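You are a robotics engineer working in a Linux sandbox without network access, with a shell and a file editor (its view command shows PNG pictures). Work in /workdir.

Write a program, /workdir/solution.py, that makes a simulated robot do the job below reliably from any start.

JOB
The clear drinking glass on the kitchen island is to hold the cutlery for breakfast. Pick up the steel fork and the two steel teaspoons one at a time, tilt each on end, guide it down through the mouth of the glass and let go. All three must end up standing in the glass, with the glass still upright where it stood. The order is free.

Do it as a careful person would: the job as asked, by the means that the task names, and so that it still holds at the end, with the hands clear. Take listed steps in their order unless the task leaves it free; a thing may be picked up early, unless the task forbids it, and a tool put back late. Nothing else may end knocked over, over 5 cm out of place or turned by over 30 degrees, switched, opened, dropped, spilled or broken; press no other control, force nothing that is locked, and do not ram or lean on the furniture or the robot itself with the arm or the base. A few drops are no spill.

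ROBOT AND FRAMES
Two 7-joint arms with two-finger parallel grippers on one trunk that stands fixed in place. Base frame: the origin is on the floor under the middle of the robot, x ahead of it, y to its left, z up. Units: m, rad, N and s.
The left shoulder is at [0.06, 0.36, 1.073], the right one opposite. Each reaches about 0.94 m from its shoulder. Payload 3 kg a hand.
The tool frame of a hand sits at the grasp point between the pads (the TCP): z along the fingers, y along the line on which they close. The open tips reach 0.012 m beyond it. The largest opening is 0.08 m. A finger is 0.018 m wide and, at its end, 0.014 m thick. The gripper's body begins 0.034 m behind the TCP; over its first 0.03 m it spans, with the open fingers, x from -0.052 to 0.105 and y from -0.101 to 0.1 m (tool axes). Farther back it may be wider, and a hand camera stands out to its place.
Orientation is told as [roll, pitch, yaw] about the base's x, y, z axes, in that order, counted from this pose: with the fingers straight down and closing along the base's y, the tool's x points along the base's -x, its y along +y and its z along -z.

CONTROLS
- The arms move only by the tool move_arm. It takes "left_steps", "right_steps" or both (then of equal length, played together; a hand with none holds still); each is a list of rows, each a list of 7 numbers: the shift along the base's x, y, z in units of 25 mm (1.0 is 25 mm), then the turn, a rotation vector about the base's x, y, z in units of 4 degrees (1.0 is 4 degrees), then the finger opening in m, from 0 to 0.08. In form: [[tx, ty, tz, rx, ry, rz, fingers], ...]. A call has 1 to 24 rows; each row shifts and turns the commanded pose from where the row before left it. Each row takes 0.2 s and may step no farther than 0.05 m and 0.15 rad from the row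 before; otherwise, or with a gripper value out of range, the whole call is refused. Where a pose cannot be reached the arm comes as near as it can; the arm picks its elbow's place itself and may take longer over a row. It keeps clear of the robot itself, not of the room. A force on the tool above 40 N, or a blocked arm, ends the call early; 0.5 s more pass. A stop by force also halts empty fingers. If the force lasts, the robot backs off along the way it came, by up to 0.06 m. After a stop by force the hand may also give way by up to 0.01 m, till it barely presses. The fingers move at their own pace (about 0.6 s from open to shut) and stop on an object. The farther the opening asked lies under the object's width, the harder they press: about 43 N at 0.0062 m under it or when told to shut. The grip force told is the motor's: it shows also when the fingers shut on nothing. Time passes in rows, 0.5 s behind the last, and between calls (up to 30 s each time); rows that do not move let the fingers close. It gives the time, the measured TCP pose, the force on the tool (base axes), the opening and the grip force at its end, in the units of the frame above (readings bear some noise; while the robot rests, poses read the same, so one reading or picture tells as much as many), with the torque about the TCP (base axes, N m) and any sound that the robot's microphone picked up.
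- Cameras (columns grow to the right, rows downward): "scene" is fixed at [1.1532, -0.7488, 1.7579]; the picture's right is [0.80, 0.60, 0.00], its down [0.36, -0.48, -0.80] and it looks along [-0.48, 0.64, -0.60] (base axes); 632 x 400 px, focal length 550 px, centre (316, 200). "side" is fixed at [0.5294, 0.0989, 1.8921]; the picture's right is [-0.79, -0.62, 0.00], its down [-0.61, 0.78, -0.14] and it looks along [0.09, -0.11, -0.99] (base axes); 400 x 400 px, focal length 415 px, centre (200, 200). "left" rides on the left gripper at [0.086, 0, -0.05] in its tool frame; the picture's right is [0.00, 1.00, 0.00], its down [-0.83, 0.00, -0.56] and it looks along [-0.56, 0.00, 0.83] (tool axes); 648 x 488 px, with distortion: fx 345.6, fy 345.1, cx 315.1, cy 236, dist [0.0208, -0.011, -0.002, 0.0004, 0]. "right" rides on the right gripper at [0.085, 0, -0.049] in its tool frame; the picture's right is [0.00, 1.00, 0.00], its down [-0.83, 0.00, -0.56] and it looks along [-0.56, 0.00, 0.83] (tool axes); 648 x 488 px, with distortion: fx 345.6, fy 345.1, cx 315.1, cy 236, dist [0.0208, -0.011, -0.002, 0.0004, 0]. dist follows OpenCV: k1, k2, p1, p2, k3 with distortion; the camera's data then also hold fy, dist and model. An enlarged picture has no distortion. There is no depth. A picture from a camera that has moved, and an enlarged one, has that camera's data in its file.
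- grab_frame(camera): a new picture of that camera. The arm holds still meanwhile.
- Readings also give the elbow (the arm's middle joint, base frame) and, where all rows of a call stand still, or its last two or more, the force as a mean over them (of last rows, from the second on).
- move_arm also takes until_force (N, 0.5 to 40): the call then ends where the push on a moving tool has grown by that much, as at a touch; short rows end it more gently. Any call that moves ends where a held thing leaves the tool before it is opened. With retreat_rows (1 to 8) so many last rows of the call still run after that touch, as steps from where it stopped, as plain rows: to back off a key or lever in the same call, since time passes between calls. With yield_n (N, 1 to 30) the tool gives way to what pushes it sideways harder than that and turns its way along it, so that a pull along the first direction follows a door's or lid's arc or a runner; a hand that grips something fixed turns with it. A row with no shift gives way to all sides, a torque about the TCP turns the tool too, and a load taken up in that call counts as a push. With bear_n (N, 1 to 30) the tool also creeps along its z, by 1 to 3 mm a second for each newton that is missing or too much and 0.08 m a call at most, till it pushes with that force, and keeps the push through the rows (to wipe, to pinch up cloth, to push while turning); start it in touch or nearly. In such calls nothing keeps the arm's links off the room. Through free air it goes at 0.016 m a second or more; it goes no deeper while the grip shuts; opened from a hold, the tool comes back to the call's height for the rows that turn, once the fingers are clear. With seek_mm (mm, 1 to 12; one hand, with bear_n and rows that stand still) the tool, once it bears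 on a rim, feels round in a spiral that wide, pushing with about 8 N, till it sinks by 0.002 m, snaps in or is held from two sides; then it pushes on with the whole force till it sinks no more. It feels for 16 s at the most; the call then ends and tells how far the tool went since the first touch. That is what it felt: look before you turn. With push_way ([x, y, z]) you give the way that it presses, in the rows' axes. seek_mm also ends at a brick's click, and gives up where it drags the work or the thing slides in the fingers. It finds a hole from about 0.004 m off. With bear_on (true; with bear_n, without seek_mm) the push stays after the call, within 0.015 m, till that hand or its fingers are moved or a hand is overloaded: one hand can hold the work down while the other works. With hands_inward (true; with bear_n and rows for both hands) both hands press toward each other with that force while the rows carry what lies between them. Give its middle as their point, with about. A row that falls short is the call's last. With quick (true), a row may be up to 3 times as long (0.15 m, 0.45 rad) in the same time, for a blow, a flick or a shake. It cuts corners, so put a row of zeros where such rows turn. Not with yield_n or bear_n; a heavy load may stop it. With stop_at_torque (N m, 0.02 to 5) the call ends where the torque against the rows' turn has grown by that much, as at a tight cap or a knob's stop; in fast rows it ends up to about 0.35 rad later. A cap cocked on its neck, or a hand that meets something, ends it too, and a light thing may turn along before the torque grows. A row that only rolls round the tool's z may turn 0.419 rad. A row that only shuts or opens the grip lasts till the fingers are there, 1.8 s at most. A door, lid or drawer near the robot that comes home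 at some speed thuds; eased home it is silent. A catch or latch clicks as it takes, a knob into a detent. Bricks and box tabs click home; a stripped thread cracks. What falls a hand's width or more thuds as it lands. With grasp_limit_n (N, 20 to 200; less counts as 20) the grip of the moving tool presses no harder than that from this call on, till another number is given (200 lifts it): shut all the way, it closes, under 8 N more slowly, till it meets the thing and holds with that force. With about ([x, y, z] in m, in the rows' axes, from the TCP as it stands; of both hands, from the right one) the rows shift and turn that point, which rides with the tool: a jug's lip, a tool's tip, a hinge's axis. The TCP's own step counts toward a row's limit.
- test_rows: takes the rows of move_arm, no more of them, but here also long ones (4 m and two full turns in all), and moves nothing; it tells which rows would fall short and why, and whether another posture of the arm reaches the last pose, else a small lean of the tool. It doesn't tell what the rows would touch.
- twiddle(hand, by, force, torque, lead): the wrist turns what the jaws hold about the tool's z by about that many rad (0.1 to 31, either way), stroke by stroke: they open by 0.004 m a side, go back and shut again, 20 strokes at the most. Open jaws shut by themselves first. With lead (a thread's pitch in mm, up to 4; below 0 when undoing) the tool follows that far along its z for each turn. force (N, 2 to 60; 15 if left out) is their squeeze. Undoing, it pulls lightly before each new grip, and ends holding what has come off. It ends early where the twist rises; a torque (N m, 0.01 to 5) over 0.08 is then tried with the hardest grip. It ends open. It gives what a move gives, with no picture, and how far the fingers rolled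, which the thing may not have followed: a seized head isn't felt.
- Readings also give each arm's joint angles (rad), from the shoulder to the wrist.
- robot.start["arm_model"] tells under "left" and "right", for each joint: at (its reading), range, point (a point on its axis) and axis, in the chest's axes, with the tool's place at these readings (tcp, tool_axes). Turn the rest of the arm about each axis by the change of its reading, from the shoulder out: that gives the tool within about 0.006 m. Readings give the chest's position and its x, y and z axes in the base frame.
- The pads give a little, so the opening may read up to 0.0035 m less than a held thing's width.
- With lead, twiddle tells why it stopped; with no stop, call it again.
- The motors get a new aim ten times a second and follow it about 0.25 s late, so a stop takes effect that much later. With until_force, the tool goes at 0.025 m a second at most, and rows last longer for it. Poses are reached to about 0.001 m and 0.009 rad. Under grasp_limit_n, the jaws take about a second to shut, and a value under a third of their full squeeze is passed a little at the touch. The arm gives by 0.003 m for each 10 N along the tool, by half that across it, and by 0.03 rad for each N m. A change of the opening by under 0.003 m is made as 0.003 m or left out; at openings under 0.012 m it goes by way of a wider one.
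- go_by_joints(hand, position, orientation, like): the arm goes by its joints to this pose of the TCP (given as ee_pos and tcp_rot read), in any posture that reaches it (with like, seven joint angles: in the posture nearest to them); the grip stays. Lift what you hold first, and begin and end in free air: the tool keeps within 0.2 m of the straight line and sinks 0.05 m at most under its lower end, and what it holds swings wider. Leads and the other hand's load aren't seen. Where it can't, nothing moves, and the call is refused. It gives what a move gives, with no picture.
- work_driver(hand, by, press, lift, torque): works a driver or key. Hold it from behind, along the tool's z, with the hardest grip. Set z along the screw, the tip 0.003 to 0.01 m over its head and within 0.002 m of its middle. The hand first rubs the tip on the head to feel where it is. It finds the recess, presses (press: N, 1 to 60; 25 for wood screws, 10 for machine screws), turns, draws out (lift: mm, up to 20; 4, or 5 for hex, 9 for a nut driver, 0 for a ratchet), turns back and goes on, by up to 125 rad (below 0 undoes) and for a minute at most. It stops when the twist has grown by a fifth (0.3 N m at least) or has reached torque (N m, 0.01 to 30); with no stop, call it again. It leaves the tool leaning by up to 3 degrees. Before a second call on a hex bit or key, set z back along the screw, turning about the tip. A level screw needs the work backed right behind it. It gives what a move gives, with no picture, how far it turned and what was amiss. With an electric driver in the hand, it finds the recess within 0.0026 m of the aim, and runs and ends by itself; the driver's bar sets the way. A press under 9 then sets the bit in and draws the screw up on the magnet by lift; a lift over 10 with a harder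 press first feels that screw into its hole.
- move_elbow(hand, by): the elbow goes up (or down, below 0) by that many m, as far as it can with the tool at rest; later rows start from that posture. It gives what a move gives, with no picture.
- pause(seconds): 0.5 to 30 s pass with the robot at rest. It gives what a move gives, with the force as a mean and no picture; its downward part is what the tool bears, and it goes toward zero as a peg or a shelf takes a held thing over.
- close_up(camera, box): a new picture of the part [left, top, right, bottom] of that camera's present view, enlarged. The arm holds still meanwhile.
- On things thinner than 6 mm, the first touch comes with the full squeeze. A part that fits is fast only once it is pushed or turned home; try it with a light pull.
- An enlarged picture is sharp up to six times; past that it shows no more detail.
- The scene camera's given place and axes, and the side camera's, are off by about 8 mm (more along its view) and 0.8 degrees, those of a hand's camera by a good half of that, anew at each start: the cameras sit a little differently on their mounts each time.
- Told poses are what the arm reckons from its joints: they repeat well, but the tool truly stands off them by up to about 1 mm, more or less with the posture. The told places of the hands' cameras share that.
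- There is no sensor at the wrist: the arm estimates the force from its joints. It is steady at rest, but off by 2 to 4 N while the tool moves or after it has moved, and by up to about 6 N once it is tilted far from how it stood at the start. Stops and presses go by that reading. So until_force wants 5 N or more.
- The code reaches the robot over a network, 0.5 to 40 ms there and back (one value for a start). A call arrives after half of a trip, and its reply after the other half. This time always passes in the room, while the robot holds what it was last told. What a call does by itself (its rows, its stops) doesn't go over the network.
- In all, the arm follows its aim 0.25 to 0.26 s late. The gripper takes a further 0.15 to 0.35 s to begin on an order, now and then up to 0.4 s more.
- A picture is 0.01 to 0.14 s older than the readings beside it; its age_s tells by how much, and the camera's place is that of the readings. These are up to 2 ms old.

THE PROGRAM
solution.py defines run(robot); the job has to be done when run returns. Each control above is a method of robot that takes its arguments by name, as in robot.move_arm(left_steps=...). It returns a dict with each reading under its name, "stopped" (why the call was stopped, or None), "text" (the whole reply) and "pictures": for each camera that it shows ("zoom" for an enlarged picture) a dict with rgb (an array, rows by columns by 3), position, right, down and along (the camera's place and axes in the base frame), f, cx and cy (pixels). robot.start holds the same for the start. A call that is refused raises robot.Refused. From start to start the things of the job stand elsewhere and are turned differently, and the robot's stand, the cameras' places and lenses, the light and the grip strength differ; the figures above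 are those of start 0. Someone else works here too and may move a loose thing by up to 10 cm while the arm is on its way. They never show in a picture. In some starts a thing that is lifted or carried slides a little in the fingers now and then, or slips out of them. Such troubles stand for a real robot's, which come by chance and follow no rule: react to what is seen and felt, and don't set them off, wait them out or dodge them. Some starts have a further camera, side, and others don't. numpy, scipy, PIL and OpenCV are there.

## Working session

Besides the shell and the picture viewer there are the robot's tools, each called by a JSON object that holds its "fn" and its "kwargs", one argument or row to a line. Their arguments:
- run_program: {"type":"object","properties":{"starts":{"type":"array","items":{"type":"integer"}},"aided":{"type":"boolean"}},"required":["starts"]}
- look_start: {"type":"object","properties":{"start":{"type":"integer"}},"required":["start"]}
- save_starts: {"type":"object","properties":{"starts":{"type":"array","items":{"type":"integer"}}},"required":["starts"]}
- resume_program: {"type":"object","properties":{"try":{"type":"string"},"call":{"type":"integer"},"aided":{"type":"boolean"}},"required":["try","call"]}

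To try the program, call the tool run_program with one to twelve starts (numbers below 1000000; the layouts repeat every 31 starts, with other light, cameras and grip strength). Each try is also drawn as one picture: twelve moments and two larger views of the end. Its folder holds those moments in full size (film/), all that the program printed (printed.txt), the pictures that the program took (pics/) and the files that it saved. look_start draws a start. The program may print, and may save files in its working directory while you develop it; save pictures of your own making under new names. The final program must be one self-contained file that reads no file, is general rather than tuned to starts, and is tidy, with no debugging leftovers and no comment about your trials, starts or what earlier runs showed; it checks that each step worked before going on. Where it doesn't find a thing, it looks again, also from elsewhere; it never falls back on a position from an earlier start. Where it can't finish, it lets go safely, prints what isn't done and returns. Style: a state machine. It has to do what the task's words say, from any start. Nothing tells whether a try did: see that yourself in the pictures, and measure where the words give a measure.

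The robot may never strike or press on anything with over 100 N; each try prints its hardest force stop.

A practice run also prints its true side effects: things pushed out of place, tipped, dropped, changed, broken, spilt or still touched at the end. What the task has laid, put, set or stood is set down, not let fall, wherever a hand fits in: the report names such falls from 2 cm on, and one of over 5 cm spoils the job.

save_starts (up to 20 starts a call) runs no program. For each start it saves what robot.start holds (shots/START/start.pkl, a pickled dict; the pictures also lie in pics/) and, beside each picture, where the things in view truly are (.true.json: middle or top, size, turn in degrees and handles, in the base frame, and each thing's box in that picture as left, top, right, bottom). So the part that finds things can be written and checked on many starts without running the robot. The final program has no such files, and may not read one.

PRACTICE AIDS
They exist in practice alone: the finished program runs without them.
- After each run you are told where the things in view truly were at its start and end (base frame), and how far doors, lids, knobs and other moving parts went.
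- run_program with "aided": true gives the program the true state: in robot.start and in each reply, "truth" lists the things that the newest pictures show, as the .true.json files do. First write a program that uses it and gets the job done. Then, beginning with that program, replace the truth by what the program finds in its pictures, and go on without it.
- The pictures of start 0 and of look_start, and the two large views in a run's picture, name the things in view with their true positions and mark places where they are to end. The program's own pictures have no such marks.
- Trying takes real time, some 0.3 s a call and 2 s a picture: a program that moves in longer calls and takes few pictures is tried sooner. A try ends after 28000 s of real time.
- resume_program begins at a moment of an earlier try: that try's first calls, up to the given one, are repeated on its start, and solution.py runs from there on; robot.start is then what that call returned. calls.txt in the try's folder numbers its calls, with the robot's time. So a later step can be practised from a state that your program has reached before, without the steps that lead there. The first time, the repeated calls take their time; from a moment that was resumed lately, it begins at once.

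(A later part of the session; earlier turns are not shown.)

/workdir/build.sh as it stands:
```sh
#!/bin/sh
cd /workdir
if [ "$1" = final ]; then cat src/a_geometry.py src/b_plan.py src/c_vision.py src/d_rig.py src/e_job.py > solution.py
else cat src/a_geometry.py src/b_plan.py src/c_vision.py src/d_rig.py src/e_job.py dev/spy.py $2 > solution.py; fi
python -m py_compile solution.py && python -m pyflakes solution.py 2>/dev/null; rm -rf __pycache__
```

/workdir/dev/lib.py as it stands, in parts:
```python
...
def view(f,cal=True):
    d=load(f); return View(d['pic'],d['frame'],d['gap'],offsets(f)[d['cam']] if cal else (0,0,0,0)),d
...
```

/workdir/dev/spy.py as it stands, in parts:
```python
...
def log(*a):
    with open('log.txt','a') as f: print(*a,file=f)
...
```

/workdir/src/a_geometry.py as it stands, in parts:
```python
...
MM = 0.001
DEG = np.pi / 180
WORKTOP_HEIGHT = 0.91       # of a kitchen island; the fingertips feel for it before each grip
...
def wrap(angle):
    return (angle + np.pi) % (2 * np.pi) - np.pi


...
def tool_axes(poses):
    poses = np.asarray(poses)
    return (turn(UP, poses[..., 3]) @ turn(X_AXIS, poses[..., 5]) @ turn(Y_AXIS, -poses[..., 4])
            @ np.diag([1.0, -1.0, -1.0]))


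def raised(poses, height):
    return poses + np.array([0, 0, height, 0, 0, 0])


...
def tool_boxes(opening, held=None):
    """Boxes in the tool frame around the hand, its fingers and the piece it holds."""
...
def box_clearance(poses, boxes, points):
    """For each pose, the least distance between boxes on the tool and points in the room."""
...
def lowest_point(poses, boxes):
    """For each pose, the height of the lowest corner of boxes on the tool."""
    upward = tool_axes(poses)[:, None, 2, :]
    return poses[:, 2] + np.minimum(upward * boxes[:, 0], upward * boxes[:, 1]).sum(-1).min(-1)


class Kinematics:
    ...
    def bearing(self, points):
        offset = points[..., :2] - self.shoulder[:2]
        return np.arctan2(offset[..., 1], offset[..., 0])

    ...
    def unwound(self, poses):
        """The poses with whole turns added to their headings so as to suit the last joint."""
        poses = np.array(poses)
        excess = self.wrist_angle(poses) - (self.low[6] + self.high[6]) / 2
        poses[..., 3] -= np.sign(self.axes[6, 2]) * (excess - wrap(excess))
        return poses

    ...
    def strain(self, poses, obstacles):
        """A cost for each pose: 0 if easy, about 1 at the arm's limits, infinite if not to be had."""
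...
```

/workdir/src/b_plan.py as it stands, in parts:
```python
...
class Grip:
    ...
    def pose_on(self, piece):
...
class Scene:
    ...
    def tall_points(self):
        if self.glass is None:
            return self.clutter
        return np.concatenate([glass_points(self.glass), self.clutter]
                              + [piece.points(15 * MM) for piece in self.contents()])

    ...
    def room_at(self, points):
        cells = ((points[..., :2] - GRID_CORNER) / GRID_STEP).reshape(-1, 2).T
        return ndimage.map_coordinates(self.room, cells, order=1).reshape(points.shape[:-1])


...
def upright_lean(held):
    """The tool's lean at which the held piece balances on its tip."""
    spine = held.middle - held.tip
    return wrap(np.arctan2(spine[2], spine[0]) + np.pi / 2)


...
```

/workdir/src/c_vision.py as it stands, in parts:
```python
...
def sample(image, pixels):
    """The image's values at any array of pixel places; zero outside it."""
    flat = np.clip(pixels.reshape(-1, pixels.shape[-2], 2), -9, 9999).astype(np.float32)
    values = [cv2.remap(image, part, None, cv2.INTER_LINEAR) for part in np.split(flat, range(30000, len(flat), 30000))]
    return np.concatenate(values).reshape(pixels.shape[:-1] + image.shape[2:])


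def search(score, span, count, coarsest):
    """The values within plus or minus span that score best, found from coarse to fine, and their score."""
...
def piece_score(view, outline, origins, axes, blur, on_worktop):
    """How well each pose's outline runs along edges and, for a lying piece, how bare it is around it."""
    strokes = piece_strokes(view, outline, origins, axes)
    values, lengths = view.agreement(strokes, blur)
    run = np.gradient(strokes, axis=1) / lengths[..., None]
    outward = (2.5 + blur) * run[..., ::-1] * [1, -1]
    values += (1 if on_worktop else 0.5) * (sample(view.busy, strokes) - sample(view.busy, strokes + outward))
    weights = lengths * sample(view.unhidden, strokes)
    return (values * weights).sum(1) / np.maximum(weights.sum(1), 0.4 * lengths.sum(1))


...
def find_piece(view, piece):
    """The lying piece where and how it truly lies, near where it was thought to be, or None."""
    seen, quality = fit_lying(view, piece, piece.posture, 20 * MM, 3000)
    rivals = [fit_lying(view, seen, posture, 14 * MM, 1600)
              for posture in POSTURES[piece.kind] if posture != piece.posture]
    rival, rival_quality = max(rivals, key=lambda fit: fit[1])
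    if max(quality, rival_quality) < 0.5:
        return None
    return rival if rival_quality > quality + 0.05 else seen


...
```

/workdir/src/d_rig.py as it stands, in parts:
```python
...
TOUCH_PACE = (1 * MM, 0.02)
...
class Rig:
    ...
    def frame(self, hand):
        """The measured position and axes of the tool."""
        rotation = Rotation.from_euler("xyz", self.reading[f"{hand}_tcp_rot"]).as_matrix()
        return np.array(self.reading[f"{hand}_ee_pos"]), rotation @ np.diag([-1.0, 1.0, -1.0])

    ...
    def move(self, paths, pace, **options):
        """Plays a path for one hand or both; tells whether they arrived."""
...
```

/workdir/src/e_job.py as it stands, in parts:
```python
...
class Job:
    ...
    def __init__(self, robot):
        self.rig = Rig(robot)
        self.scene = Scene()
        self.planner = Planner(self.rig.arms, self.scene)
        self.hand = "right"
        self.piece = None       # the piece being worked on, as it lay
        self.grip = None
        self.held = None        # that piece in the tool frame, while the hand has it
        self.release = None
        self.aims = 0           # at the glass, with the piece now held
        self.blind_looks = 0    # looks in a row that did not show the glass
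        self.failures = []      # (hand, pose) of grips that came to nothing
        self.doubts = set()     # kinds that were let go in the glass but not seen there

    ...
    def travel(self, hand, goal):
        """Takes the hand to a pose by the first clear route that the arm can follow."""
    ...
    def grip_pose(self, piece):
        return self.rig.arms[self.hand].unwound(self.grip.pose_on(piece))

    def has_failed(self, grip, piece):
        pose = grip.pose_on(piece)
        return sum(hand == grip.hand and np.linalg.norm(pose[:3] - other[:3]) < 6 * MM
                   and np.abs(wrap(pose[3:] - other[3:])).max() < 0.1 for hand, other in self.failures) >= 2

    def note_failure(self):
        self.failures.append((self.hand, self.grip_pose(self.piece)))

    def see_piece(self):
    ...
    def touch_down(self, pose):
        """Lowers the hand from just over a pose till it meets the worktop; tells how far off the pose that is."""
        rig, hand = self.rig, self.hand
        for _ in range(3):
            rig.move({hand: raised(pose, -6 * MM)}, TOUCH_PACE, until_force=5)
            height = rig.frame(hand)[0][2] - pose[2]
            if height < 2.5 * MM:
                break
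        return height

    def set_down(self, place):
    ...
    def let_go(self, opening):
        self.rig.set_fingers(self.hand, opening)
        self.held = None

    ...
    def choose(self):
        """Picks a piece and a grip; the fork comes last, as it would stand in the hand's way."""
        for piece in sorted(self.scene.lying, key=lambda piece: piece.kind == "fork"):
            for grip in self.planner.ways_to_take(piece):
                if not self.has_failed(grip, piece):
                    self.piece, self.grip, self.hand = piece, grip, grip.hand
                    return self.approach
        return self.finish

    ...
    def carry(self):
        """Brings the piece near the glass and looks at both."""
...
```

```bash
cd /workdir && grep -h -A3 "STATE grasp" runs/008_start6[23]/log.txt | cut -c1-200 | head -24; grep -h -A4 "STATE grasp" runs/00[678]*/log.txt | grep " n=1 " | sed 's/.*F=//' | awk '{print}' | tr -d '[],' | awk '{printf "%d ", $3} END {print ""}' | fold -w 200
```

```text
STATE grasp 
  [20] t=35.5 r move n=3 [ 0.7417 -0.0667  0.9301] h=14 l=34 r=0 gap=43.7 F=[0.1, 0.9, -0.2]  
  [21] t=37.9 r move n=11 [ 0.7423 -0.0683  0.9253] h=14 l=34 r=0 gap=43.7 F=[0.4, -1.0, 1.3] STOP in row 9 (right hand): the force on the tool changed by as much as was asked; the  
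  [22] t=39.0 r move n=1 [ 0.7425 -0.0674  0.9255] h=13 l=34 r=0 gap=27.3 F=[-0.2, -1.5, 0.4]  
--
STATE grasp 
  [52] t=88.9 r move n=3 [ 0.7658 -0.301   0.9295] h=101 l=34 r=-0 gap=28.5 F=[0.2, -0.4, -0.7]  
  [53] t=91.0 r move n=11 [ 0.7663 -0.3014  0.9252] h=101 l=34 r=-0 gap=28.5 F=[1.3, -0.6, 2.0] STOP in row 8 (right hand): the force on the tool changed by as much as was asked; the  
  [54] t=92.2 r move n=1 [ 0.7663 -0.3014  0.9251] h=101 l=34 r=-0 gap=6.6 F=[0.9, -1.0, 1.7] | teas in tool [14 -1 20] pitch 34  
--
STATE grasp 
  [81] t=138.7 r move n=3 [ 0.6923 -0.1348  0.9305] h=94 l=34 r=0 gap=28.5 F=[1.1, -0.7, -0.1]  
  [82] t=141.1 r move n=11 [ 0.6922 -0.1349  0.9252] h=94 l=34 r=0 gap=28.5 F=[-0.9, -1.4, 0.1] STOP in row 9 (right hand): the force on the tool changed by as much as was asked; the  
  [83] t=142.2 r move n=1 [ 0.6921 -0.1349  0.9252] h=94 l=34 r=0 gap=5.9 F=[-0.2, -1.4, 0.2] | teas in tool [14  0 19] pitch 49  
--
STATE grasp 
  [115] t=192.8 l move n=3 [0.7454 0.2205 0.9305] h=-31 l=34 r=-0 gap=28.1 F=[2.7, -0.8, 1.0]  
  [116] t=195.1 l move n=11 [0.7454 0.2208 0.9254] h=-31 l=34 r=0 gap=28.1 F=[3.0, -0.1, 0.9] STOP in row 9 (left hand): the force on the tool changed by as much as was asked; the c 
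  [117] t=196.2 l move n=1 [0.7453 0.2208 0.9254] h=-31 l=34 r=0 gap=7.8 F=[3.0, -0.4, 0.6] | fork in tool [19  1 18] pitch 34  
--
STATE grasp 
  [18] t=27.3 r move n=3 [ 0.6039 -0.2221  0.9294] h=14 l=34 r=0 gap=28.0 F=[2.3, -1.2, -0.1]  
  [19] t=29.6 r move n=11 [ 0.6039 -0.2219  0.9253] h=14 l=34 r=0 gap=28.0 F=[2.0, -0.3, -0.6] STOP in row 9 (right hand): the force on the tool changed by as much as was asked; the  
  [20] t=30.7 r move n=1 [ 0.6039 -0.2219  0.9253] h=14 l=34 r=0 gap=6.5 F=[1.9, -0.4, -0.4] | teas in tool [16  0 21] pitch 34  
1 2 0 4 -3 0 0 1 1 3 0 0 1 2 2 2 0 0 1 2 1 3 1 3 1 2 0 2 0 1 1 1 0 1 0 0 1 0 2 0 0 1 1 0 1 1 0 1 1 1 -1 0 1 0 1 1 0 0 1 0 1 1 2 2 1 0 0 0 0 0 1 0 0 0 0 0 0 1 1 0 1 0 -1 0 2 1 0 0 0 0 0 0 0 0 0 1 1 1 3
 2 0 1 1 1 1 2 3 0 0 1 0 0 0 0 0 0 0 0 0 -1 0 0 1 0 0 1 0 0 2 1 0 2 0 0 0 0 0 0 0 0 0 0 0 0 1 1 2 0 1 0 0 1 1 1 1 0 1 2 0 0 1 0 1 2 1 1 1 0 1 0 2 0 0 1 0 1 1 0 1 0 1 0 1 1 1 0 1 0 0 1 0 1 1 0 1 1 3 1 
0 1 0 1 1 5 4 0 2 0 0 2 1 1 1 1 2 1 1 1 0 2 4 0 2 0 1 1 0 1 0 0 0 -1 1 1 0 -1 0 2 1 1 0 1 -2 0 1 0 0 2 2 1 0 1 0 -1 1 1 1 -1 -1 0 1 1 0 0 2 1 0 0 0 1 0 0 0 1 0 1 0 0 0 -1 0 1 1 0 1 -1 0 0 2 2 0 0 0 2 
0 1 2 2 0 3 4 3 3 3 2 1 2 0 1 3 2 2 2 3 2 1 0 1 2 0 2 0 2 0 1 0 1 1 1 0 1 0 2 0 1 0 1 0 2 0 0 1 2 1 1 0 1 1 0 1 1 2 0 1 3 3 2 2 2 1 1 1 1 2 2 1 0 0 0 1 1 1 0 1 1 1 1 2 1 2 1 2 2 1 3 -1 4 2 1 2 0 2 -1 
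2 2 1 0 0 1 1 2 -1 2 3 0 2 1 0 0 1 2 2 2 1 2 3 2 1 1 1 0 1 2 2 0 0 1 1 1 2 2 5 -1 0 1 0 0 3 1 3 0 0 0 1 0 0 0 0 -1 0 
```

```bash
cd /workdir && grep -n "STOP" runs/00[678]*/log.txt runs/01*/log.txt | grep -v "as was asked\|held thing left" | cut -c1-260; f=$(grep -l "above 40\|over 40\|40 N" runs/*/log.txt); echo $f; for g in $f; do grep -B8 -A3 "40 N" $g | cut -c1-200; done
```

```text
runs/008_start46/log.txt:281:  [284] t=459.9 r move n=1 [ 0.7516 -0.076   0.9226] h=-108 l=-0 r=-0 gap=6.0 F=[-0.7, -2.7, 0.5] STOP in row 1 (right hand): the force on the tool passed its limit at 40 N (the reading 
runs/008_start46/log.txt
STATE approach teaspoon [ 0.755 -0.077] -109 right s=0 f=0 l=0 r=0 c=0.65 -> [ 0.68 -0.12] -80
  [276] t=450.6 l move n=9 [0.4196 0.4788 1.3391] h=152 l=-1 r=-0 gap=20.3 F=[0.4, 0.4, 0.7]  
  [278] t=453.4 r move n=11 [ 0.7571 -0.0775  1.0371] h=-110 l=0 r=0 gap=24.0 F=[-1.5, -1.0, 0.2]  
STATE descend 
  [280] t=455.3 r move n=6 [ 0.7522 -0.0759  0.948 ] h=-109 l=0 r=0 gap=24.0 F=[0.2, -3.0, 1.0]  
STATE grasp 
  [282] t=456.6 r move n=3 [ 0.7514 -0.0759  0.9274] h=-108 l=0 r=0 gap=24.0 F=[-1.4, -1.6, 1.6]  
  [283] t=458.9 r move n=11 [ 0.7519 -0.0764  0.9223] h=-108 l=0 r=0 gap=24.0 F=[-0.6, -2.0, 2.1] STOP in row 9 (right hand): the force on the tool changed by as much as was asked; the  
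  [284] t=459.9 r move n=1 [ 0.7516 -0.076   0.9226] h=-108 l=-0 r=-0 gap=6.0 F=[-0.7, -2.7, 0.5] STOP in row 1 (right hand): the force on the tool passed its limit at 40 N (the reading 
      truth ('teaspoon', (0.751, -0.075, 0.917), -111.0, 13)
  [285] t=461.0 r move n=3 [ 0.7514 -0.0762  0.9528] h=-108 l=-0 r=-0 gap=4.5 F=[0.5, -2.4, -0.7] | teas in tool [-1  1  6] pitch 15  
STATE lay_over 
```

```bash
cd /workdir && python - <<'E'
import re
def sub(f,a,b):
    s=open(f).read(); assert s.count(a)==1,(f,a,s.count(a)); open(f,'w').write(s.replace(a,b))
c='src/c_vision.py'; e='src/e_job.py'
sub(c,"""    weights = lengths * sample(view.unhidden, strokes)
""","""    lengths = np.minimum(lengths, 7)    # so that parts close to the lens don't outweigh the rest
    weights = lengths * sample(view.unhidden, strokes)
""")
sub(c,"rival if rival_quality > quality + 0.05 else seen","rival if rival_quality > quality + 0.1 else seen")
sub(e,"""        self.failures = []      # (hand, pose) of grips that came to nothing
""","""        self.attempt = None     # the hand and the pose of the grip, as it was chosen
        self.failures = []      # attempts that came to nothing
""")
sub(e,"""    def has_failed(self, grip, piece):
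        pose = grip.pose_on(piece)
        return sum(hand == grip.hand and np.linalg.norm(pose[:3] - other[:3]) < 6 * MM
                   and np.abs(wrap(pose[3:] - other[3:])).max() < 0.1 for hand, other in self.failures) >= 2

    def note_failure(self):
        self.failures.append((self.hand, self.grip_pose(self.piece)))
""","""    def has_failed_twice(self, hand, pose):
        return sum(hand == other_hand and np.linalg.norm(pose[:3] - other[:3]) < 10 * MM
                   and np.abs(wrap(pose[3:] - other[3:])).max() < 0.15 for other_hand, other in self.failures) >= 2

    def note_failure(self):
        self.failures.append(self.attempt)
""")
sub(e,"""                if not self.has_failed(grip, piece):
""","""                self.attempt = grip.hand, grip.pose_on(piece)
                if not self.has_failed_twice(*self.attempt):
""")
sub(e,'''        """Lowers the hand from just over a pose till it meets the worktop; tells how far off the pose that is."""
        rig, hand = self.rig, self.hand
        for _ in range(3):
            rig.move({hand: raised(pose, -6 * MM)}, TOUCH_PACE, until_force=5)
            height = rig.frame(hand)[0][2] - pose[2]
            if height < 2.5 * MM:
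                break
        return height
''','''        """Lowers the hand from just over a pose till it meets the worktop, and eases it off again."""
        rig, hand = self.rig, self.hand
        for _ in range(3):
            rig.move({hand: raised(pose, -6 * MM)}, TOUCH_PACE, until_force=5)
            if rig.aim[hand][2] - pose[2] < 2.5 * MM:
                break
        rig.move({hand: raised(rig.aim[hand], 0.5 * MM)}, TOUCH_PACE)
''')
E
cat > dev/x.py <<'E'
RESUME='008_start46'
def tweak(job):
    job.scene.standing=[('teaspoon',0.2),('teaspoon',0.3)]
    job.scene.glass=np.array([.9,-.185,.91])
E
./build.sh dev dev/x.py; sed -n '440,446p' runs/008_start46/calls.txt | cut -c1-150; ls runs/008_start46 | head -3; grep -n "\[44[0-9]\]" runs/008_start46/log.txt | cut -c1-170
```

```text
440 698.9 s move_arm
441 702.4 s move_arm
442 702.4 s test_rows
443 705.5 s move_arm
444 705.5 s grab_frame
445 705.6 s grab_frame
446 713.6 s test_rows
000_start.pk
001_survey_left.pkl
002_survey_right.pkl
441:  [440] t=698.9 r move n=15 [ 0.6678 -0.1735  1.2053] h=-76 l=9 r=-0 gap=19.8 F=[0.5, -2.6, 0.3]  
442:  [441] t=702.4 r move n=15 [ 0.5683 -0.1904  1.3416] h=180 l=-4 r=-0 gap=19.8 F=[0.7, -2.2, 1.4]  
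443:  [443] t=705.5 l move n=9 [0.5691 0.1906 1.3383] h=-180 l=-5 r=-0 gap=20.3 F=[0.1, 0.1, 0.3]  
446:  [447] t=716.6 l move n=9 [0.4189 0.4797 1.3388] h=152 l=-1 r=-0 gap=20.3 F=[-0.6, 1.3, 0.7]  
447:  [449] t=720.7 r move n=17 [ 0.6876 -0.1769  1.2071] h=-66 l=15 r=-0 gap=43.7 F=[-0.7, -2.7, 2.0]  
```

{"fn": "resume_program", "kwargs": {
  "try": "008_start46",
  "call": 443,
  "aided": true
}}

```text
start 46: the program ran to its end; ended at 793 s after 54 calls; force stops 0; side effects: none; picture: runs/011_start46/film.png
truly, at the start (base frame, m): fork middle [0.676, 0.112, 0.921], turned 21.0 degrees; tumbler middle [0.9, -0.185, 0.956], turned 175.0 degrees; teaspoon middle [0.751, -0.261, 0.917], turned 45.0 degrees; teaspoon middle [0.636, -0.083, 0.917], turned 46.0 degrees
truly, at the end (base frame, m): fork middle [0.924, -0.176, 1.004], turned -161.0 degrees; tumbler middle [0.9, -0.185, 0.956], turned 175.0 degrees; teaspoon middle [0.923, -0.17, 0.985], turned 171.0 degrees; teaspoon middle [0.928, -0.194, 0.985], turned -149.0 degrees
truly, parts that move: island middle top drawer slides from 0 (shut) to 360 (open) mm: 0 at the start, 0 to 0 on the way, 0 at the end; island right drawer slides from 0 (shut) to 360 (open) mm: 0 at the start, 0 to 0 on the way, 0 at the end; island middle second drawer slides from 0 (shut) to 360 (open) mm: 0 at the start, 0 to 0 on the way, 0 at the end
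Done: the fork and both teaspoons stand in the glass.
```

```bash
cd /workdir && grep -v "as was asked" runs/011_start46/log.txt | cut -c1-175 | head -80
```

```text
STATE survey 
  [2] t=711.8 r move n=11 [ 0.5697 -0.1896  1.3401] h=-180 l=-4 r=0 gap=20.0 F=[0.7, -1.5, 0.8]  
      truth ('fork', (0.73, -0.105, 0.921), 137.0, 0)
      truth ('teaspoon', (0.912, -0.18, 0.977), -172.0, 54)
      truth ('teaspoon', (0.922, -0.192, 0.981), -151.0, 60)
      truth ('tumbler', (0.9, -0.185, 0.956), 175.0, 0)
  [4] t=712.6 l move n=1 [0.5693 0.1899 1.3399] h=-180 l=-4 r=-0 gap=20.3 F=[0.7, -1.2, 0.4]  
STATE choose 
STATE approach fork [ 0.734 -0.106] 138 P0 right s=-10 f=180 l=20 r=0 c=0.33 o=24 -> [ 0.68086293 -0.12489391] 100
  [8] t=727.5 l move n=9 [0.4189 0.4804 1.3396] h=151 l=0 r=-0 gap=20.3 F=[1.2, 0.6, 0.7]  
  [10] t=732.5 r move n=22 [ 0.7442 -0.1161  1.0386] h=-42 l=20 r=-0 gap=24.0 F=[-0.3, -1.0, 2.8]  
STATE descend 
  [12] t=734.6 r move n=6 [ 0.7404 -0.1145  0.9494] h=-43 l=20 r=-0 gap=24.0 F=[-1.2, -0.8, 1.1]  
STATE grasp 
  [14] t=736.2 r move n=3 [ 0.7405 -0.1148  0.9283] h=-43 l=20 r=-0 gap=24.0 F=[-0.2, -1.9, 2.5]  
  [16] t=739.0 r move n=1 [ 0.7408 -0.1152  0.9244] h=-43 l=20 r=-0 gap=24.0 F=[0.3, -1.8, 2.8]  
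  [17] t=740.1 r move n=1 [ 0.7408 -0.1153  0.9245] h=-43 l=20 r=-0 gap=7.5 F=[0.6, -1.7, 2.5] | fork in tool [-15   0  -2] pitch 20  
  [18] t=741.2 r move n=3 [ 0.7405 -0.1154  0.955 ] h=-43 l=20 r=-0 gap=7.5 F=[1.5, -1.6, -0.2] | fork in tool [-15   0  -1] pitch 20  
STATE lay_over 
  [20] t=743.3 r move n=7 [ 0.683  -0.139   0.9544] h=-80 l=20 r=0 gap=7.5 F=[0.6, -3.1, -0.3] | fork in tool [-15   0  -1] pitch 20  
  [21] t=744.4 r move n=3 [ 0.6827 -0.1383  0.9295] h=-80 l=20 r=0 gap=7.5 F=[1.3, -2.7, 0.8] | fork in tool [-15   0  -1] pitch 20  
  [23] t=747.3 r move n=1 [ 0.6828 -0.1386  0.9251] h=-80 l=20 r=0 gap=7.5 F=[1.1, -2.6, 1.8] | fork in tool [-15   0  -1] pitch 20  
  [24] t=748.4 r move n=1 [ 0.6829 -0.1389  0.9255] h=-80 l=20 r=0 gap=24.5 F=[0.8, -2.5, 1.7]  
      truth ('fork', (0.68, -0.124, 0.921), 100.0, 0)
  [25] t=749.8 r move n=4 [ 0.683  -0.1389  0.9649] h=-80 l=20 r=0 gap=24.5 F=[0.0, -2.9, 0.1]  
STATE choose 
STATE approach fork [ 0.681 -0.125] 100 P0 right s=-25 f=0 l=34 r=0 c=0.02 o=28 
  [27] t=754.6 r move n=14 [ 0.6828 -0.1438  1.0783] h=-163 l=26 r=0 gap=28.5 F=[0.8, -4.8, 1.6]  
  [28] t=758.1 r move n=14 [ 0.6854 -0.1486  1.039 ] h=100 l=34 r=-0 gap=28.5 F=[0.9, -3.8, 0.1]  
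STATE descend 
  [30] t=760.3 r move n=6 [ 0.6845 -0.1497  0.9498] h=100 l=34 r=-0 gap=28.5 F=[0.5, -4.1, 1.0]  
STATE grasp 
  [32] t=761.9 r move n=3 [ 0.6846 -0.1487  0.929 ] h=100 l=34 r=-0 gap=28.5 F=[1.4, -3.1, 2.2]  
  [34] t=764.6 r move n=1 [ 0.6846 -0.1487  0.9255] h=100 l=34 r=-0 gap=28.5 F=[0.4, -4.0, 1.8]  
  [35] t=765.8 r move n=1 [ 0.6845 -0.1487  0.9254] h=100 l=34 r=-0 gap=7.7 F=[0.7, -3.7, 1.8] | fork in tool [18  0 18] pitch 34  
  [36] t=766.9 r move n=3 [ 0.6844 -0.1486  0.9554] h=100 l=34 r=-0 gap=7.7 F=[0.0, -3.7, 1.1] | fork in tool [18  0 18] pitch 34  
STATE carry 
  [38] t=773.1 r move n=23 [ 0.8294 -0.1327  1.1031] h=-168 l=-28 r=0 gap=7.7 F=[-0.8, -0.1, 0.6] | fork in tool [18  0 18] pitch 34  
STATE tilt_on_end 
  [41] t=776.8 r move n=10 [ 0.8774 -0.1875  1.1373] h=-168 l=-61 r=0 gap=7.7 F=[0.1, -1.1, 2.3] | fork in tool [18  0 18] pitch 35  
STATE lower 
  [43] t=780.1 r move n=7 [ 0.8905 -0.1857  1.0756] h=-168 l=-56 r=0 gap=7.7 F=[-0.2, -1.1, 1.2] | fork in tool [18  0 18] pitch 34  
  [44] t=781.3 r move n=1 [ 0.8905 -0.1856  1.0751] h=-168 l=-56 r=0 gap=19.8 F=[0.6, -1.4, 2.0]  
      truth ('fork', (0.924, -0.176, 1.004), -161.0, 62)
      truth ('teaspoon', (0.923, -0.17, 0.985), 171.0, 68)
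      truth ('teaspoon', (0.928, -0.194, 0.985), -149.0, 72)
  [45] t=783.0 r move n=5 [ 0.8775 -0.188   1.1375] h=-168 l=-61 r=-0 gap=19.8 F=[-1.8, -1.5, 0.9]  
STATE confirm 
  [47] t=786.4 r move n=10 [ 0.8236 -0.2324  1.1403] h=167 l=-16 r=0 gap=19.8 F=[-0.4, -0.9, 1.5]  
STATE survey 
  [50] t=790.6 r move n=9 [ 0.5708 -0.1878  1.3398] h=180 l=-4 r=0 gap=19.8 F=[-1.2, -3.0, -0.1]  
  [52] t=793.0 l move n=9 [0.5693 0.1897 1.3404] h=-180 l=-4 r=-1 gap=20.3 F=[0.4, 1.8, -0.6]  
STATE choose 
STATE finish 
```

View /workdir/runs/011_start46/film.png

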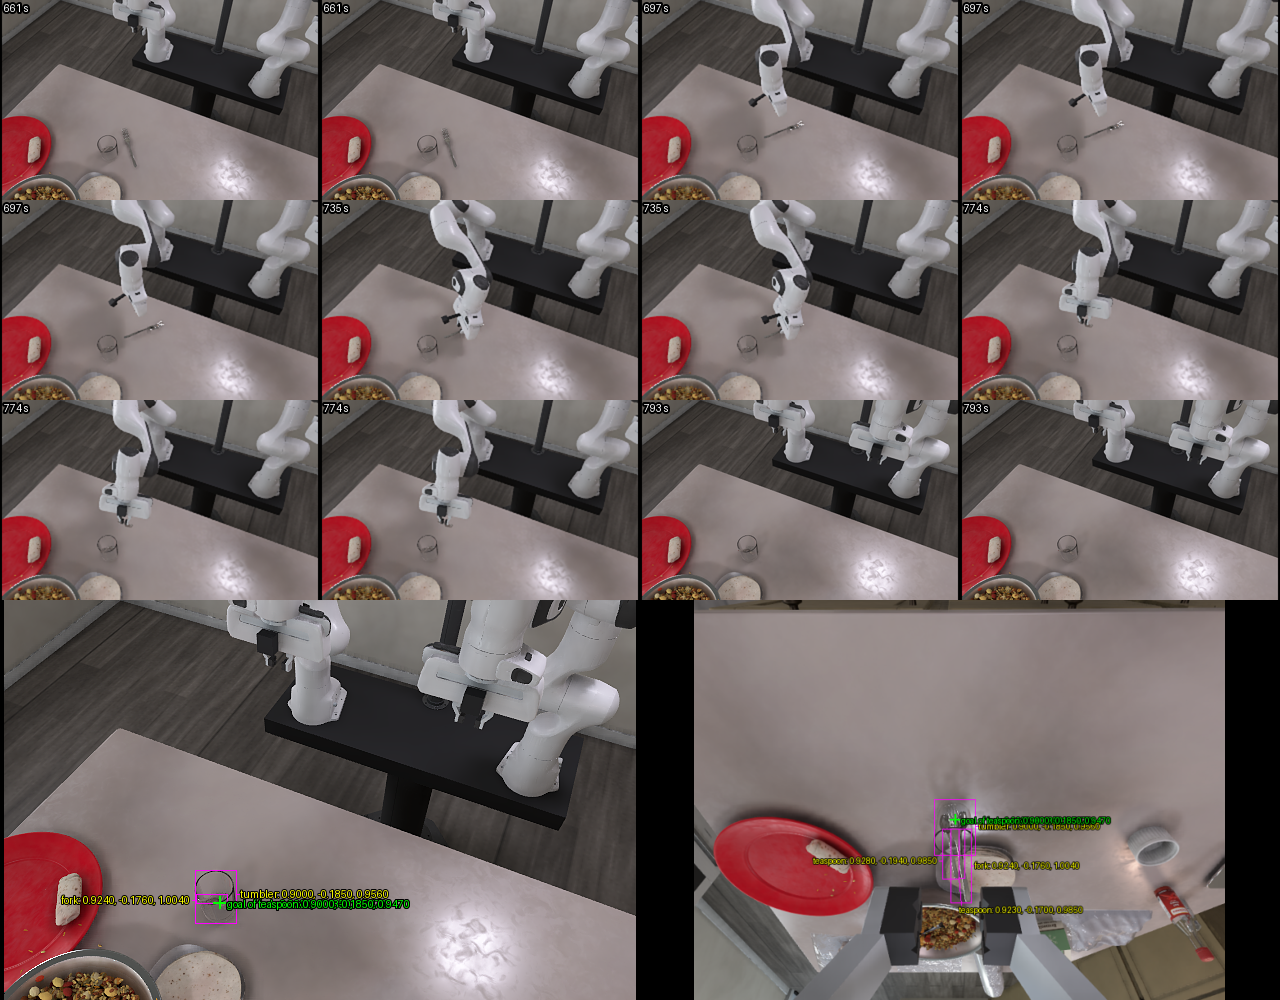

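```bash
cd /workdir && ls runs/011_start46/film | tail -4; python - <<'E'
import cv2,glob
f=sorted(glob.glob('runs/011_start46/film/*'))
f=[x for x in f if x.endswith('png')]
print(f[-3:])
im=cv2.imread(f[-1]); print(im.shape)
h,w=im.shape[:2]
c=im[int(.58*h):int(.9*h),int(.24*w):int(.46*w)]
cv2.imwrite('v/a.png',cv2.resize(c,None,fx=5,fy=5,interpolation=cv2.INTER_CUBIC))
E
```

```text
08_774s.png
09_774s.png
10_793s.png
11_793s.png
['runs/011_start46/film/09_774s.png', 'runs/011_start46/film/10_793s.png', 'runs/011_start46/film/11_793s.png']
(400, 640, 3)
```

View /workdir/v/a.png

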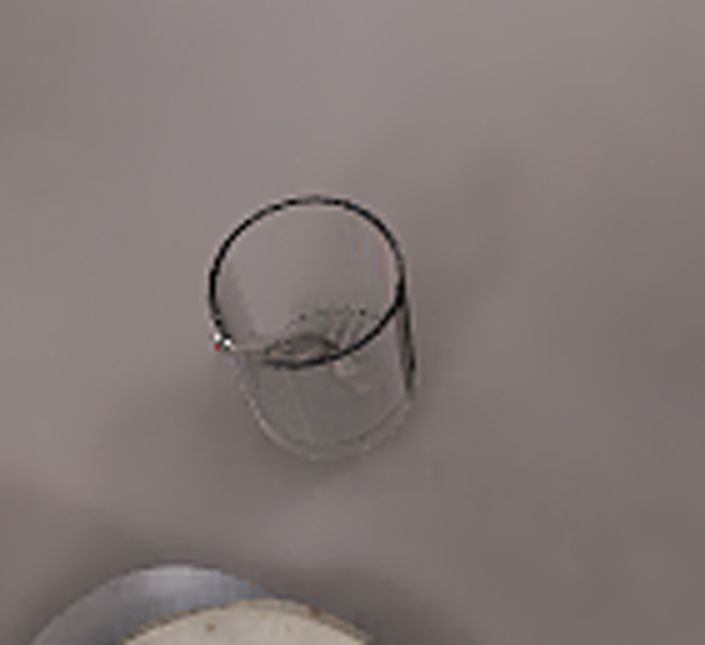

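```bash
cd /workdir && python - <<'E'
import glob,re,collections
c=collections.Counter(); n=collections.Counter()
for f in glob.glob('runs/00[678]*/log.txt'):
    st=None; tl=None
    for l in open(f):
        if l.startswith('STATE'): st=l.split()[1]; n[st]+=1
        if 'held thing left' in l:
            z=re.search(r'\[\s*(-?[\d.]+)\s+(-?[\d.]+)\s+(-?[\d.]+)\s*\] h=(-?\d+) l=(-?\d+)',l)
            c[st]+=1; 
            if st in('carry','tilt_on_end','lower'): print(f.split('/')[1],st,z.groups(),re.search(r'n=\d+',l).group(),re.search(r'in row \d+',l).group())
print(c); print(n)
E
```

```text
008_start46 carry ('0.7592', '-0.1219', '1.0583', '-99', '-8') n=20 in row 7
008_start46 carry ('0.7497', '-0.0842', '1.0124', '-99', '13') n=13 in row 9
008_start46 carry ('0.6945', '-0.1063', '0.9891', '-87', '27') n=18 in row 3
008_start46 carry ('0.7458', '-0.1087', '1.02', '-114', '10') n=23 in row 10
008_start46 carry ('0.7528', '-0.1029', '1.0739', '-111', '3') n=19 in row 5
008_start46 carry ('0.692', '-0.1104', '0.9866', '-93', '28') n=13 in row 4
008_start46 carry ('0.786', '-0.1947', '1.0992', '-166', '-4') n=24 in row 19
008_start39 carry ('0.8256', '-0.1192', '1.0706', '-107', '-14') n=17 in row 10
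007_start20 carry ('0.7397', '0.0883', '1.0435', '-71', '34') n=16 in row 4
008_start42 carry ('0.7563', '0.194', '1.007', '26', '24') n=21 in row 12
Counter({'grasp': 22, 'lay_over': 13, 'carry': 10, 'put_back': 3})
Counter({'choose': 503, 'approach': 484, 'descend': 478, 'grasp': 450, 'survey': 296, 'lay_over': 223, 'carry': 200, 'put_back': 154, 'back_off': 79, 'tilt_on_end': 75, 'lower': 59, 'confirm': 59, 'look_into_glass': 31, 'finish': 24})
```

```bash
cd /workdir && cat > dev/chaos.py <<'E'
def tweak(job):
    rnd=np.random.default_rng(int(abs(job.rig.camera_offset['left'][0])*1e9)%100000)
    left={'teaspoon':2,'fork':2}; carry=job.carry
    def chaotic():
        rig,hand,held,scene=job.rig,job.hand,job.held,job.scene
        if left[held.kind]==0 or job.aims: return carry()
        arm=rig.arms[hand]
        for _ in range(300):
            pose=rig.aim[hand].copy(); a=rnd.uniform(0,1)
            pose[3]+=rnd.uniform(-.5,.5); pose[4]=upright_lean(held)+rnd.uniform(-35,25)*DEG; pose[5]=rnd.uniform(-25,25)*DEG
            pose[3]=arm.bearing(pose)+np.pi+rnd.uniform(-1,1); pose=arm.unwound(pose)
            spot=a*scene.glass+(1-a)*job.piece.middle+rnd.normal(size=3)*.03
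            pose[:3]=spot-tool_axes(pose)@held.middle
            boxes=tool_boxes(.03,held)
            pose[2]+=WORKTOP_HEIGHT+rnd.uniform(.01,.06)-lowest_point(pose[None],boxes)[0]
            if box_clearance(pose[None],boxes,scene.tall_points())[0]>.035 and scene.room_at(spot[None])[0]>.1 and np.isfinite(arm.strain(pose[None],scene.tall_points())[0]): break
        else: return carry()
        if not job.travel(hand,pose): return job.put_back
        left[held.kind]-=1; log('CHAOS drop',held.kind,np.round(spot,3),np.round(pose[3:]/DEG))
        job.let_go(.03)
        return job.back_off
    job.carry=chaotic
E
./build.sh dev dev/chaos.py
```

```text
(no output)
```

{"fn": "run_program", "kwargs": {
  "starts": [9,11,12,14,15,16,17,18,19,23],
  "aided": true
}}

```text
start 9: the program ran to its end; ended at 608 s after 372 calls; force stops 0; side effects: none; picture: runs/012_start9/film.png
truly, at the start (base frame, m): fork middle [0.639, 0.053, 0.921], turned -99.0 degrees; tumbler middle [0.897, 0.036, 0.956], turned 41.0 degrees; teaspoon middle [0.73, -0.346, 0.917], turned 138.0 degrees; teaspoon middle [0.629, -0.244, 0.917], turned -169.0 degrees
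truly, at the end (base frame, m): fork middle [0.92, 0.042, 1.005], turned -163.0 degrees; tumbler middle [0.897, 0.036, 0.956], turned 41.0 degrees; teaspoon middle [0.922, 0.045, 0.985], turned -144.0 degrees; teaspoon middle [0.927, 0.04, 0.987], turned -151.0 degrees
truly, parts that move: island middle top drawer slides from 0 (shut) to 360 (open) mm: 0 at the start, 0 to 0 on the way, 0 at the end; island right drawer slides from 0 (shut) to 360 (open) mm: 0 at the start, 0 to 0 on the way, 0 at the end; island middle second drawer slides from 0 (shut) to 360 (open) mm: 0 at the start, 0 to 0 on the way, 0 at the end; island left drawer slides from 0 (shut) to 360 (open) mm: 0 at the start, 0 to 0 on the way, 0 at the end; kitchen scale tare button slides from 0 (shut) to 2 (open) mm: -0 at the start, -0 to -0 on the way, -0 at the end
Done: the fork and both teaspoons stand in the glass.

start 11: the program ran to its end; ended at 599 s after 375 calls; force stops 0; side effects: none; picture: runs/012_start11/film.png
truly, at the start (base frame, m): fork middle [0.798, 0.227, 0.921], turned -39.0 degrees; tumbler middle [0.738, 0.008, 0.956], turned -72.0 degrees; teaspoon middle [0.836, -0.201, 0.917], turned -121.0 degrees; teaspoon middle [0.71, -0.148, 0.917], turned 67.0 degrees
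truly, at the end (base frame, m): fork middle [0.835, 0.037, 0.921], turned 133.0 degrees; tumbler middle [0.738, 0.008, 0.956], turned -72.0 degrees; teaspoon middle [0.752, 0.019, 0.98], turned -150.0 degrees; teaspoon middle [0.752, 0.007, 0.978], turned -163.0 degrees
truly, parts that move: island middle top drawer slides from 0 (shut) to 360 (open) mm: 0 at the start, 0 to 0 on the way, 0 at the end; island right drawer slides from 0 (shut) to 360 (open) mm: 0 at the start, 0 to 0 on the way, 0 at the end; island middle second drawer slides from 0 (shut) to 360 (open) mm: 0 at the start, 0 to 0 on the way, 0 at the end; island left drawer slides from 0 (shut) to 360 (open) mm: 0 at the start, 0 to 0 on the way, 0 at the end; kitchen scale tare button slides from 0 (shut) to 2 (open) mm: -0 at the start, -0 to -0 on the way, -0 at the end
Not done: a fork still lies on the worktop.

start 12: the program ran to its end; ended at 473 s after 296 calls; force stops 0; side effects: none; picture: runs/012_start12/film.png
truly, at the start (base frame, m): fork middle [0.781, 0.24, 0.921], turned 170.0 degrees; tumbler middle [0.754, 0.05, 0.956], turned 112.0 degrees; teaspoon middle [0.726, -0.171, 0.917], turned -7.0 degrees; teaspoon middle [0.595, -0.15, 0.917], turned -90.0 degrees
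truly, at the end (base frame, m): fork middle [0.769, 0.019, 1.0], turned 123.0 degrees; tumbler middle [0.754, 0.05, 0.956], turned 112.0 degrees; teaspoon middle [0.768, 0.05, 0.978], turned -160.0 degrees; teaspoon middle [0.769, 0.059, 0.98], turned -147.0 degrees
truly, parts that move: island middle top drawer slides from 0 (shut) to 360 (open) mm: 0 at the start, 0 to 0 on the way, 0 at the end; island right drawer slides from 0 (shut) to 360 (open) mm: 0 at the start, 0 to 0 on the way, 0 at the end; island middle second drawer slides from 0 (shut) to 360 (open) mm: 0 at the start, 0 to 0 on the way, 0 at the end; kitchen scale tare button slides from 0 (shut) to 2 (open) mm: -0 at the start, -0 to -0 on the way, -0 at the end; island left drawer slides from 0 (shut) to 360 (open) mm: 0 at the start, 0 to 0 on the way, 0 at the end
Done: the fork and both teaspoons stand in the glass.

start 14: the program ran to its end; ended at 479 s after 293 calls; force stops 0; side effects: none; picture: runs/012_start14/film.png
truly, at the start (base frame, m): fork middle [0.718, 0.206, 0.921], turned -97.0 degrees; tumbler middle [0.691, 0.026, 0.956], turned -125.0 degrees; teaspoon middle [0.857, -0.24, 0.917], turned 112.0 degrees; teaspoon middle [0.699, -0.132, 0.917], turned 112.0 degrees
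truly, at the end (base frame, m): fork middle [0.722, 0.061, 1.017], turned -140.0 degrees; tumbler middle [0.691, 0.026, 0.956], turned -126.0 degrees; teaspoon middle [0.707, 0.029, 0.977], turned -155.0 degrees; teaspoon middle [0.704, 0.033, 0.979], turned -155.0 degrees
truly, parts that move: island middle top drawer slides from 0 (shut) to 360 (open) mm: 0 at the start, 0 to 0 on the way, 0 at the end; island right drawer slides from 0 (shut) to 360 (open) mm: 0 at the start, 0 to 0 on the way, 0 at the end; island middle second drawer slides from 0 (shut) to 360 (open) mm: 0 at the start, 0 to 0 on the way, 0 at the end; island left drawer slides from 0 (shut) to 360 (open) mm: 0 at the start, 0 to 0 on the way, 0 at the end; kitchen scale tare button slides from 0 (shut) to 2 (open) mm: -0 at the start, -0 to -0 on the way, -0 at the end
Done: the fork and both teaspoons stand in the glass.

start 15: the program ran to its end; ended at 517 s after 298 calls; force stops 0; side effects: none; picture: runs/012_start15/film.png
truly, at the start (base frame, m): fork middle [0.676, 0.112, 0.921], turned 21.0 degrees; tumbler middle [0.9, -0.185, 0.956], turned 175.0 degrees; teaspoon middle [0.751, -0.261, 0.917], turned 45.0 degrees; teaspoon middle [0.636, -0.083, 0.917], turned 46.0 degrees
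truly, at the end (base frame, m): fork middle [0.924, -0.186, 1.008], turned -170.0 degrees; tumbler middle [0.9, -0.185, 0.956], turned 175.0 degrees; teaspoon middle [0.921, -0.174, 0.982], turned -104.0 degrees; teaspoon middle [0.922, -0.175, 0.983], turned 162.0 degrees
truly, parts that move: island right drawer slides from 0 (shut) to 360 (open) mm: 0 at the start, 0 to 0 on the way, 0 at the end; island middle top drawer slides from 0 (shut) to 360 (open) mm: 0 at the start, 0 to 0 on the way, 0 at the end; island middle second drawer slides from 0 (shut) to 360 (open) mm: 0 at the start, 0 to 0 on the way, 0 at the end
Done: the fork and both teaspoons stand in the glass.

start 16: the program ran to its end; ended at 477 s after 281 calls; force stops 0; side effects: none; picture: runs/012_start16/film.png
truly, at the start (base frame, m): fork middle [0.669, 0.157, 0.921], turned -6.0 degrees; tumbler middle [0.758, 0.043, 0.956], turned -68.0 degrees; teaspoon middle [0.733, -0.149, 0.917], turned 21.0 degrees; teaspoon middle [0.623, -0.272, 0.917], turned 98.0 degrees
truly, at the end (base frame, m): fork middle [0.715, 0.011, 1.03], turned 37.0 degrees; tumbler middle [0.758, 0.043, 0.956], turned -68.0 degrees; teaspoon middle [0.775, 0.062, 0.982], turned -175.0 degrees; teaspoon middle [0.769, 0.062, 0.981], turned -82.0 degrees
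truly, parts that move: island middle top drawer slides from 0 (shut) to 360 (open) mm: 0 at the start, 0 to 0 on the way, 0 at the end; island right drawer slides from 0 (shut) to 360 (open) mm: 0 at the start, 0 to 0 on the way, 0 at the end; island middle second drawer slides from 0 (shut) to 360 (open) mm: 0 at the start, 0 to 0 on the way, 0 at the end; island left drawer slides from 0 (shut) to 360 (open) mm: 0 at the start, 0 to 0 on the way, 0 at the end; kitchen scale tare button slides from 0 (shut) to 2 (open) mm: -0 at the start, -0 to -0 on the way, -0 at the end
Done: the fork and both teaspoons stand in the glass.

start 17: the program ran to its end; ended at 764 s after 434 calls; force stops 1, the hardest at 40 N; side effects: none; picture: runs/012_start17/film.png
truly, at the start (base frame, m): fork middle [0.666, 0.037, 0.921], turned 88.0 degrees; tumbler middle [0.827, -0.171, 0.956], turned -148.0 degrees; teaspoon middle [0.703, -0.146, 0.917], turned 61.0 degrees; teaspoon middle [0.585, -0.067, 0.917], turned -84.0 degrees
truly, at the end (base frame, m): fork middle [0.853, -0.194, 1.001], turned 152.0 degrees; tumbler middle [0.827, -0.171, 0.956], turned -148.0 degrees; teaspoon middle [0.847, -0.172, 0.98], turned 146.0 degrees; teaspoon middle [0.84, -0.175, 0.978], turned 144.0 degrees
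truly, parts that move: island middle top drawer slides from 0 (shut) to 360 (open) mm: 0 at the start, 0 to 0 on the way, 0 at the end; island middle second drawer slides from 0 (shut) to 360 (open) mm: 0 at the start, 0 to 0 on the way, 0 at the end; island right drawer slides from 0 (shut) to 360 (open) mm: 0 at the start, 0 to 0 on the way, 0 at the end; kitchen scale tare button slides from 0 (shut) to 2 (open) mm: -0 at the start, -0 to -0 on the way, -0 at the end; island left drawer slides from 0 (shut) to 360 (open) mm: 0 at the start, 0 to 0 on the way, 0 at the end
Done: the fork and both teaspoons stand in the glass.

start 18: the program ran to its end; ended at 666 s after 399 calls; force stops 0; side effects: none; picture: runs/012_start18/film.png
truly, at the start (base frame, m): fork middle [0.662, 0.108, 0.921], turned -16.0 degrees; tumbler middle [0.903, -0.057, 0.956], turned 28.0 degrees; teaspoon middle [0.772, -0.219, 0.917], turned -56.0 degrees; teaspoon middle [0.633, -0.192, 0.917], turned -62.0 degrees
truly, at the end (base frame, m): fork middle [0.926, -0.053, 1.006], turned -169.0 degrees; tumbler middle [0.903, -0.057, 0.956], turned 28.0 degrees; teaspoon middle [0.931, -0.046, 0.987], turned -179.0 degrees; teaspoon middle [0.93, -0.052, 0.985], turned 172.0 degrees
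truly, parts that move: island middle top drawer slides from 0 (shut) to 360 (open) mm: 0 at the start, 0 to 0 on the way, 0 at the end; island right drawer slides from 0 (shut) to 360 (open) mm: 0 at the start, 0 to 0 on the way, 0 at the end; island middle second drawer slides from 0 (shut) to 360 (open) mm: 0 at the start, 0 to 0 on the way, 0 at the end; island left drawer slides from 0 (shut) to 360 (open) mm: 0 at the start, 0 to 0 on the way, 0 at the end
Done: the fork and both teaspoons stand in the glass.

start 19: the program ran to its end; ended at 978 s after 595 calls; force stops 0; side effects: none; picture: runs/012_start19/film.png
truly, at the start (base frame, m): fork middle [0.83, 0.147, 0.921], turned -136.0 degrees; tumbler middle [0.693, 0.069, 0.956], turned 82.0 degrees; teaspoon middle [0.804, -0.059, 0.917], turned -158.0 degrees; teaspoon middle [0.665, -0.194, 0.917], turned -100.0 degrees
truly, at the end (base frame, m): fork middle [0.73, 0.084, 1.019], turned -153.0 degrees; tumbler middle [0.697, 0.066, 0.956], turned 81.0 degrees; teaspoon middle [0.713, 0.07, 0.976], turned 171.0 degrees; teaspoon middle [0.717, 0.073, 0.979], turned -124.0 degrees
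truly, parts that move: island middle top drawer slides from 0 (shut) to 360 (open) mm: 0 at the start, 0 to 0 on the way, 0 at the end; island right drawer slides from 0 (shut) to 360 (open) mm: 0 at the start, 0 to 0 on the way, 0 at the end; island middle second drawer slides from 0 (shut) to 360 (open) mm: 0 at the start, 0 to 0 on the way, 0 at the end; kitchen scale tare button slides from 0 (shut) to 2 (open) mm: -0 at the start, -0 to -0 on the way, -0 at the end; island left drawer slides from 0 (shut) to 360 (open) mm: 0 at the start, 0 to 0 on the way, 0 at the end; dial turns from 0 (shut) to 355 (open) degrees: 0 at the start, 0 to 0 on the way, 0 at the end
Done: the fork and both teaspoons stand in the glass.

start 23: the program ran to its end; ended at 1283 s after 915 calls; force stops 0; side effects: none; picture: runs/012_start23/film.png
truly, at the start (base frame, m): fork middle [0.787, 0.161, 0.921], turned -120.0 degrees; tumbler middle [0.949, -0.112, 0.956], turned 68.0 degrees; teaspoon middle [0.819, -0.164, 0.917], turned -100.0 degrees; teaspoon middle [0.765, -0.317, 0.917], turned 162.0 degrees
truly, at the end (base frame, m): fork middle [0.94, 0.042, 0.921], turned -144.0 degrees; tumbler middle [0.949, -0.112, 0.956], turned 68.0 degrees; teaspoon middle [0.95, -0.11, 0.985], turned -164.0 degrees; teaspoon middle [0.964, -0.109, 0.978], turned -165.0 degrees
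truly, parts that move: island middle top drawer slides from 0 (shut) to 360 (open) mm: 0 at the start, 0 to 0 on the way, 0 at the end; island right drawer slides from 0 (shut) to 360 (open) mm: 0 at the start, 0 to 0 on the way, 0 at the end; island middle second drawer slides from 0 (shut) to 360 (open) mm: 0 at the start, 0 to 0 on the way, 0 at the end; island left drawer slides from 0 (shut) to 360 (open) mm: 0 at the start, 0 to 0 on the way, 0 at the end; kitchen scale tare button slides from 0 (shut) to 2 (open) mm: -0 at the start, -0 to -0 on the way, -0 at the end
Not done: a fork still lies on the worktop.
```

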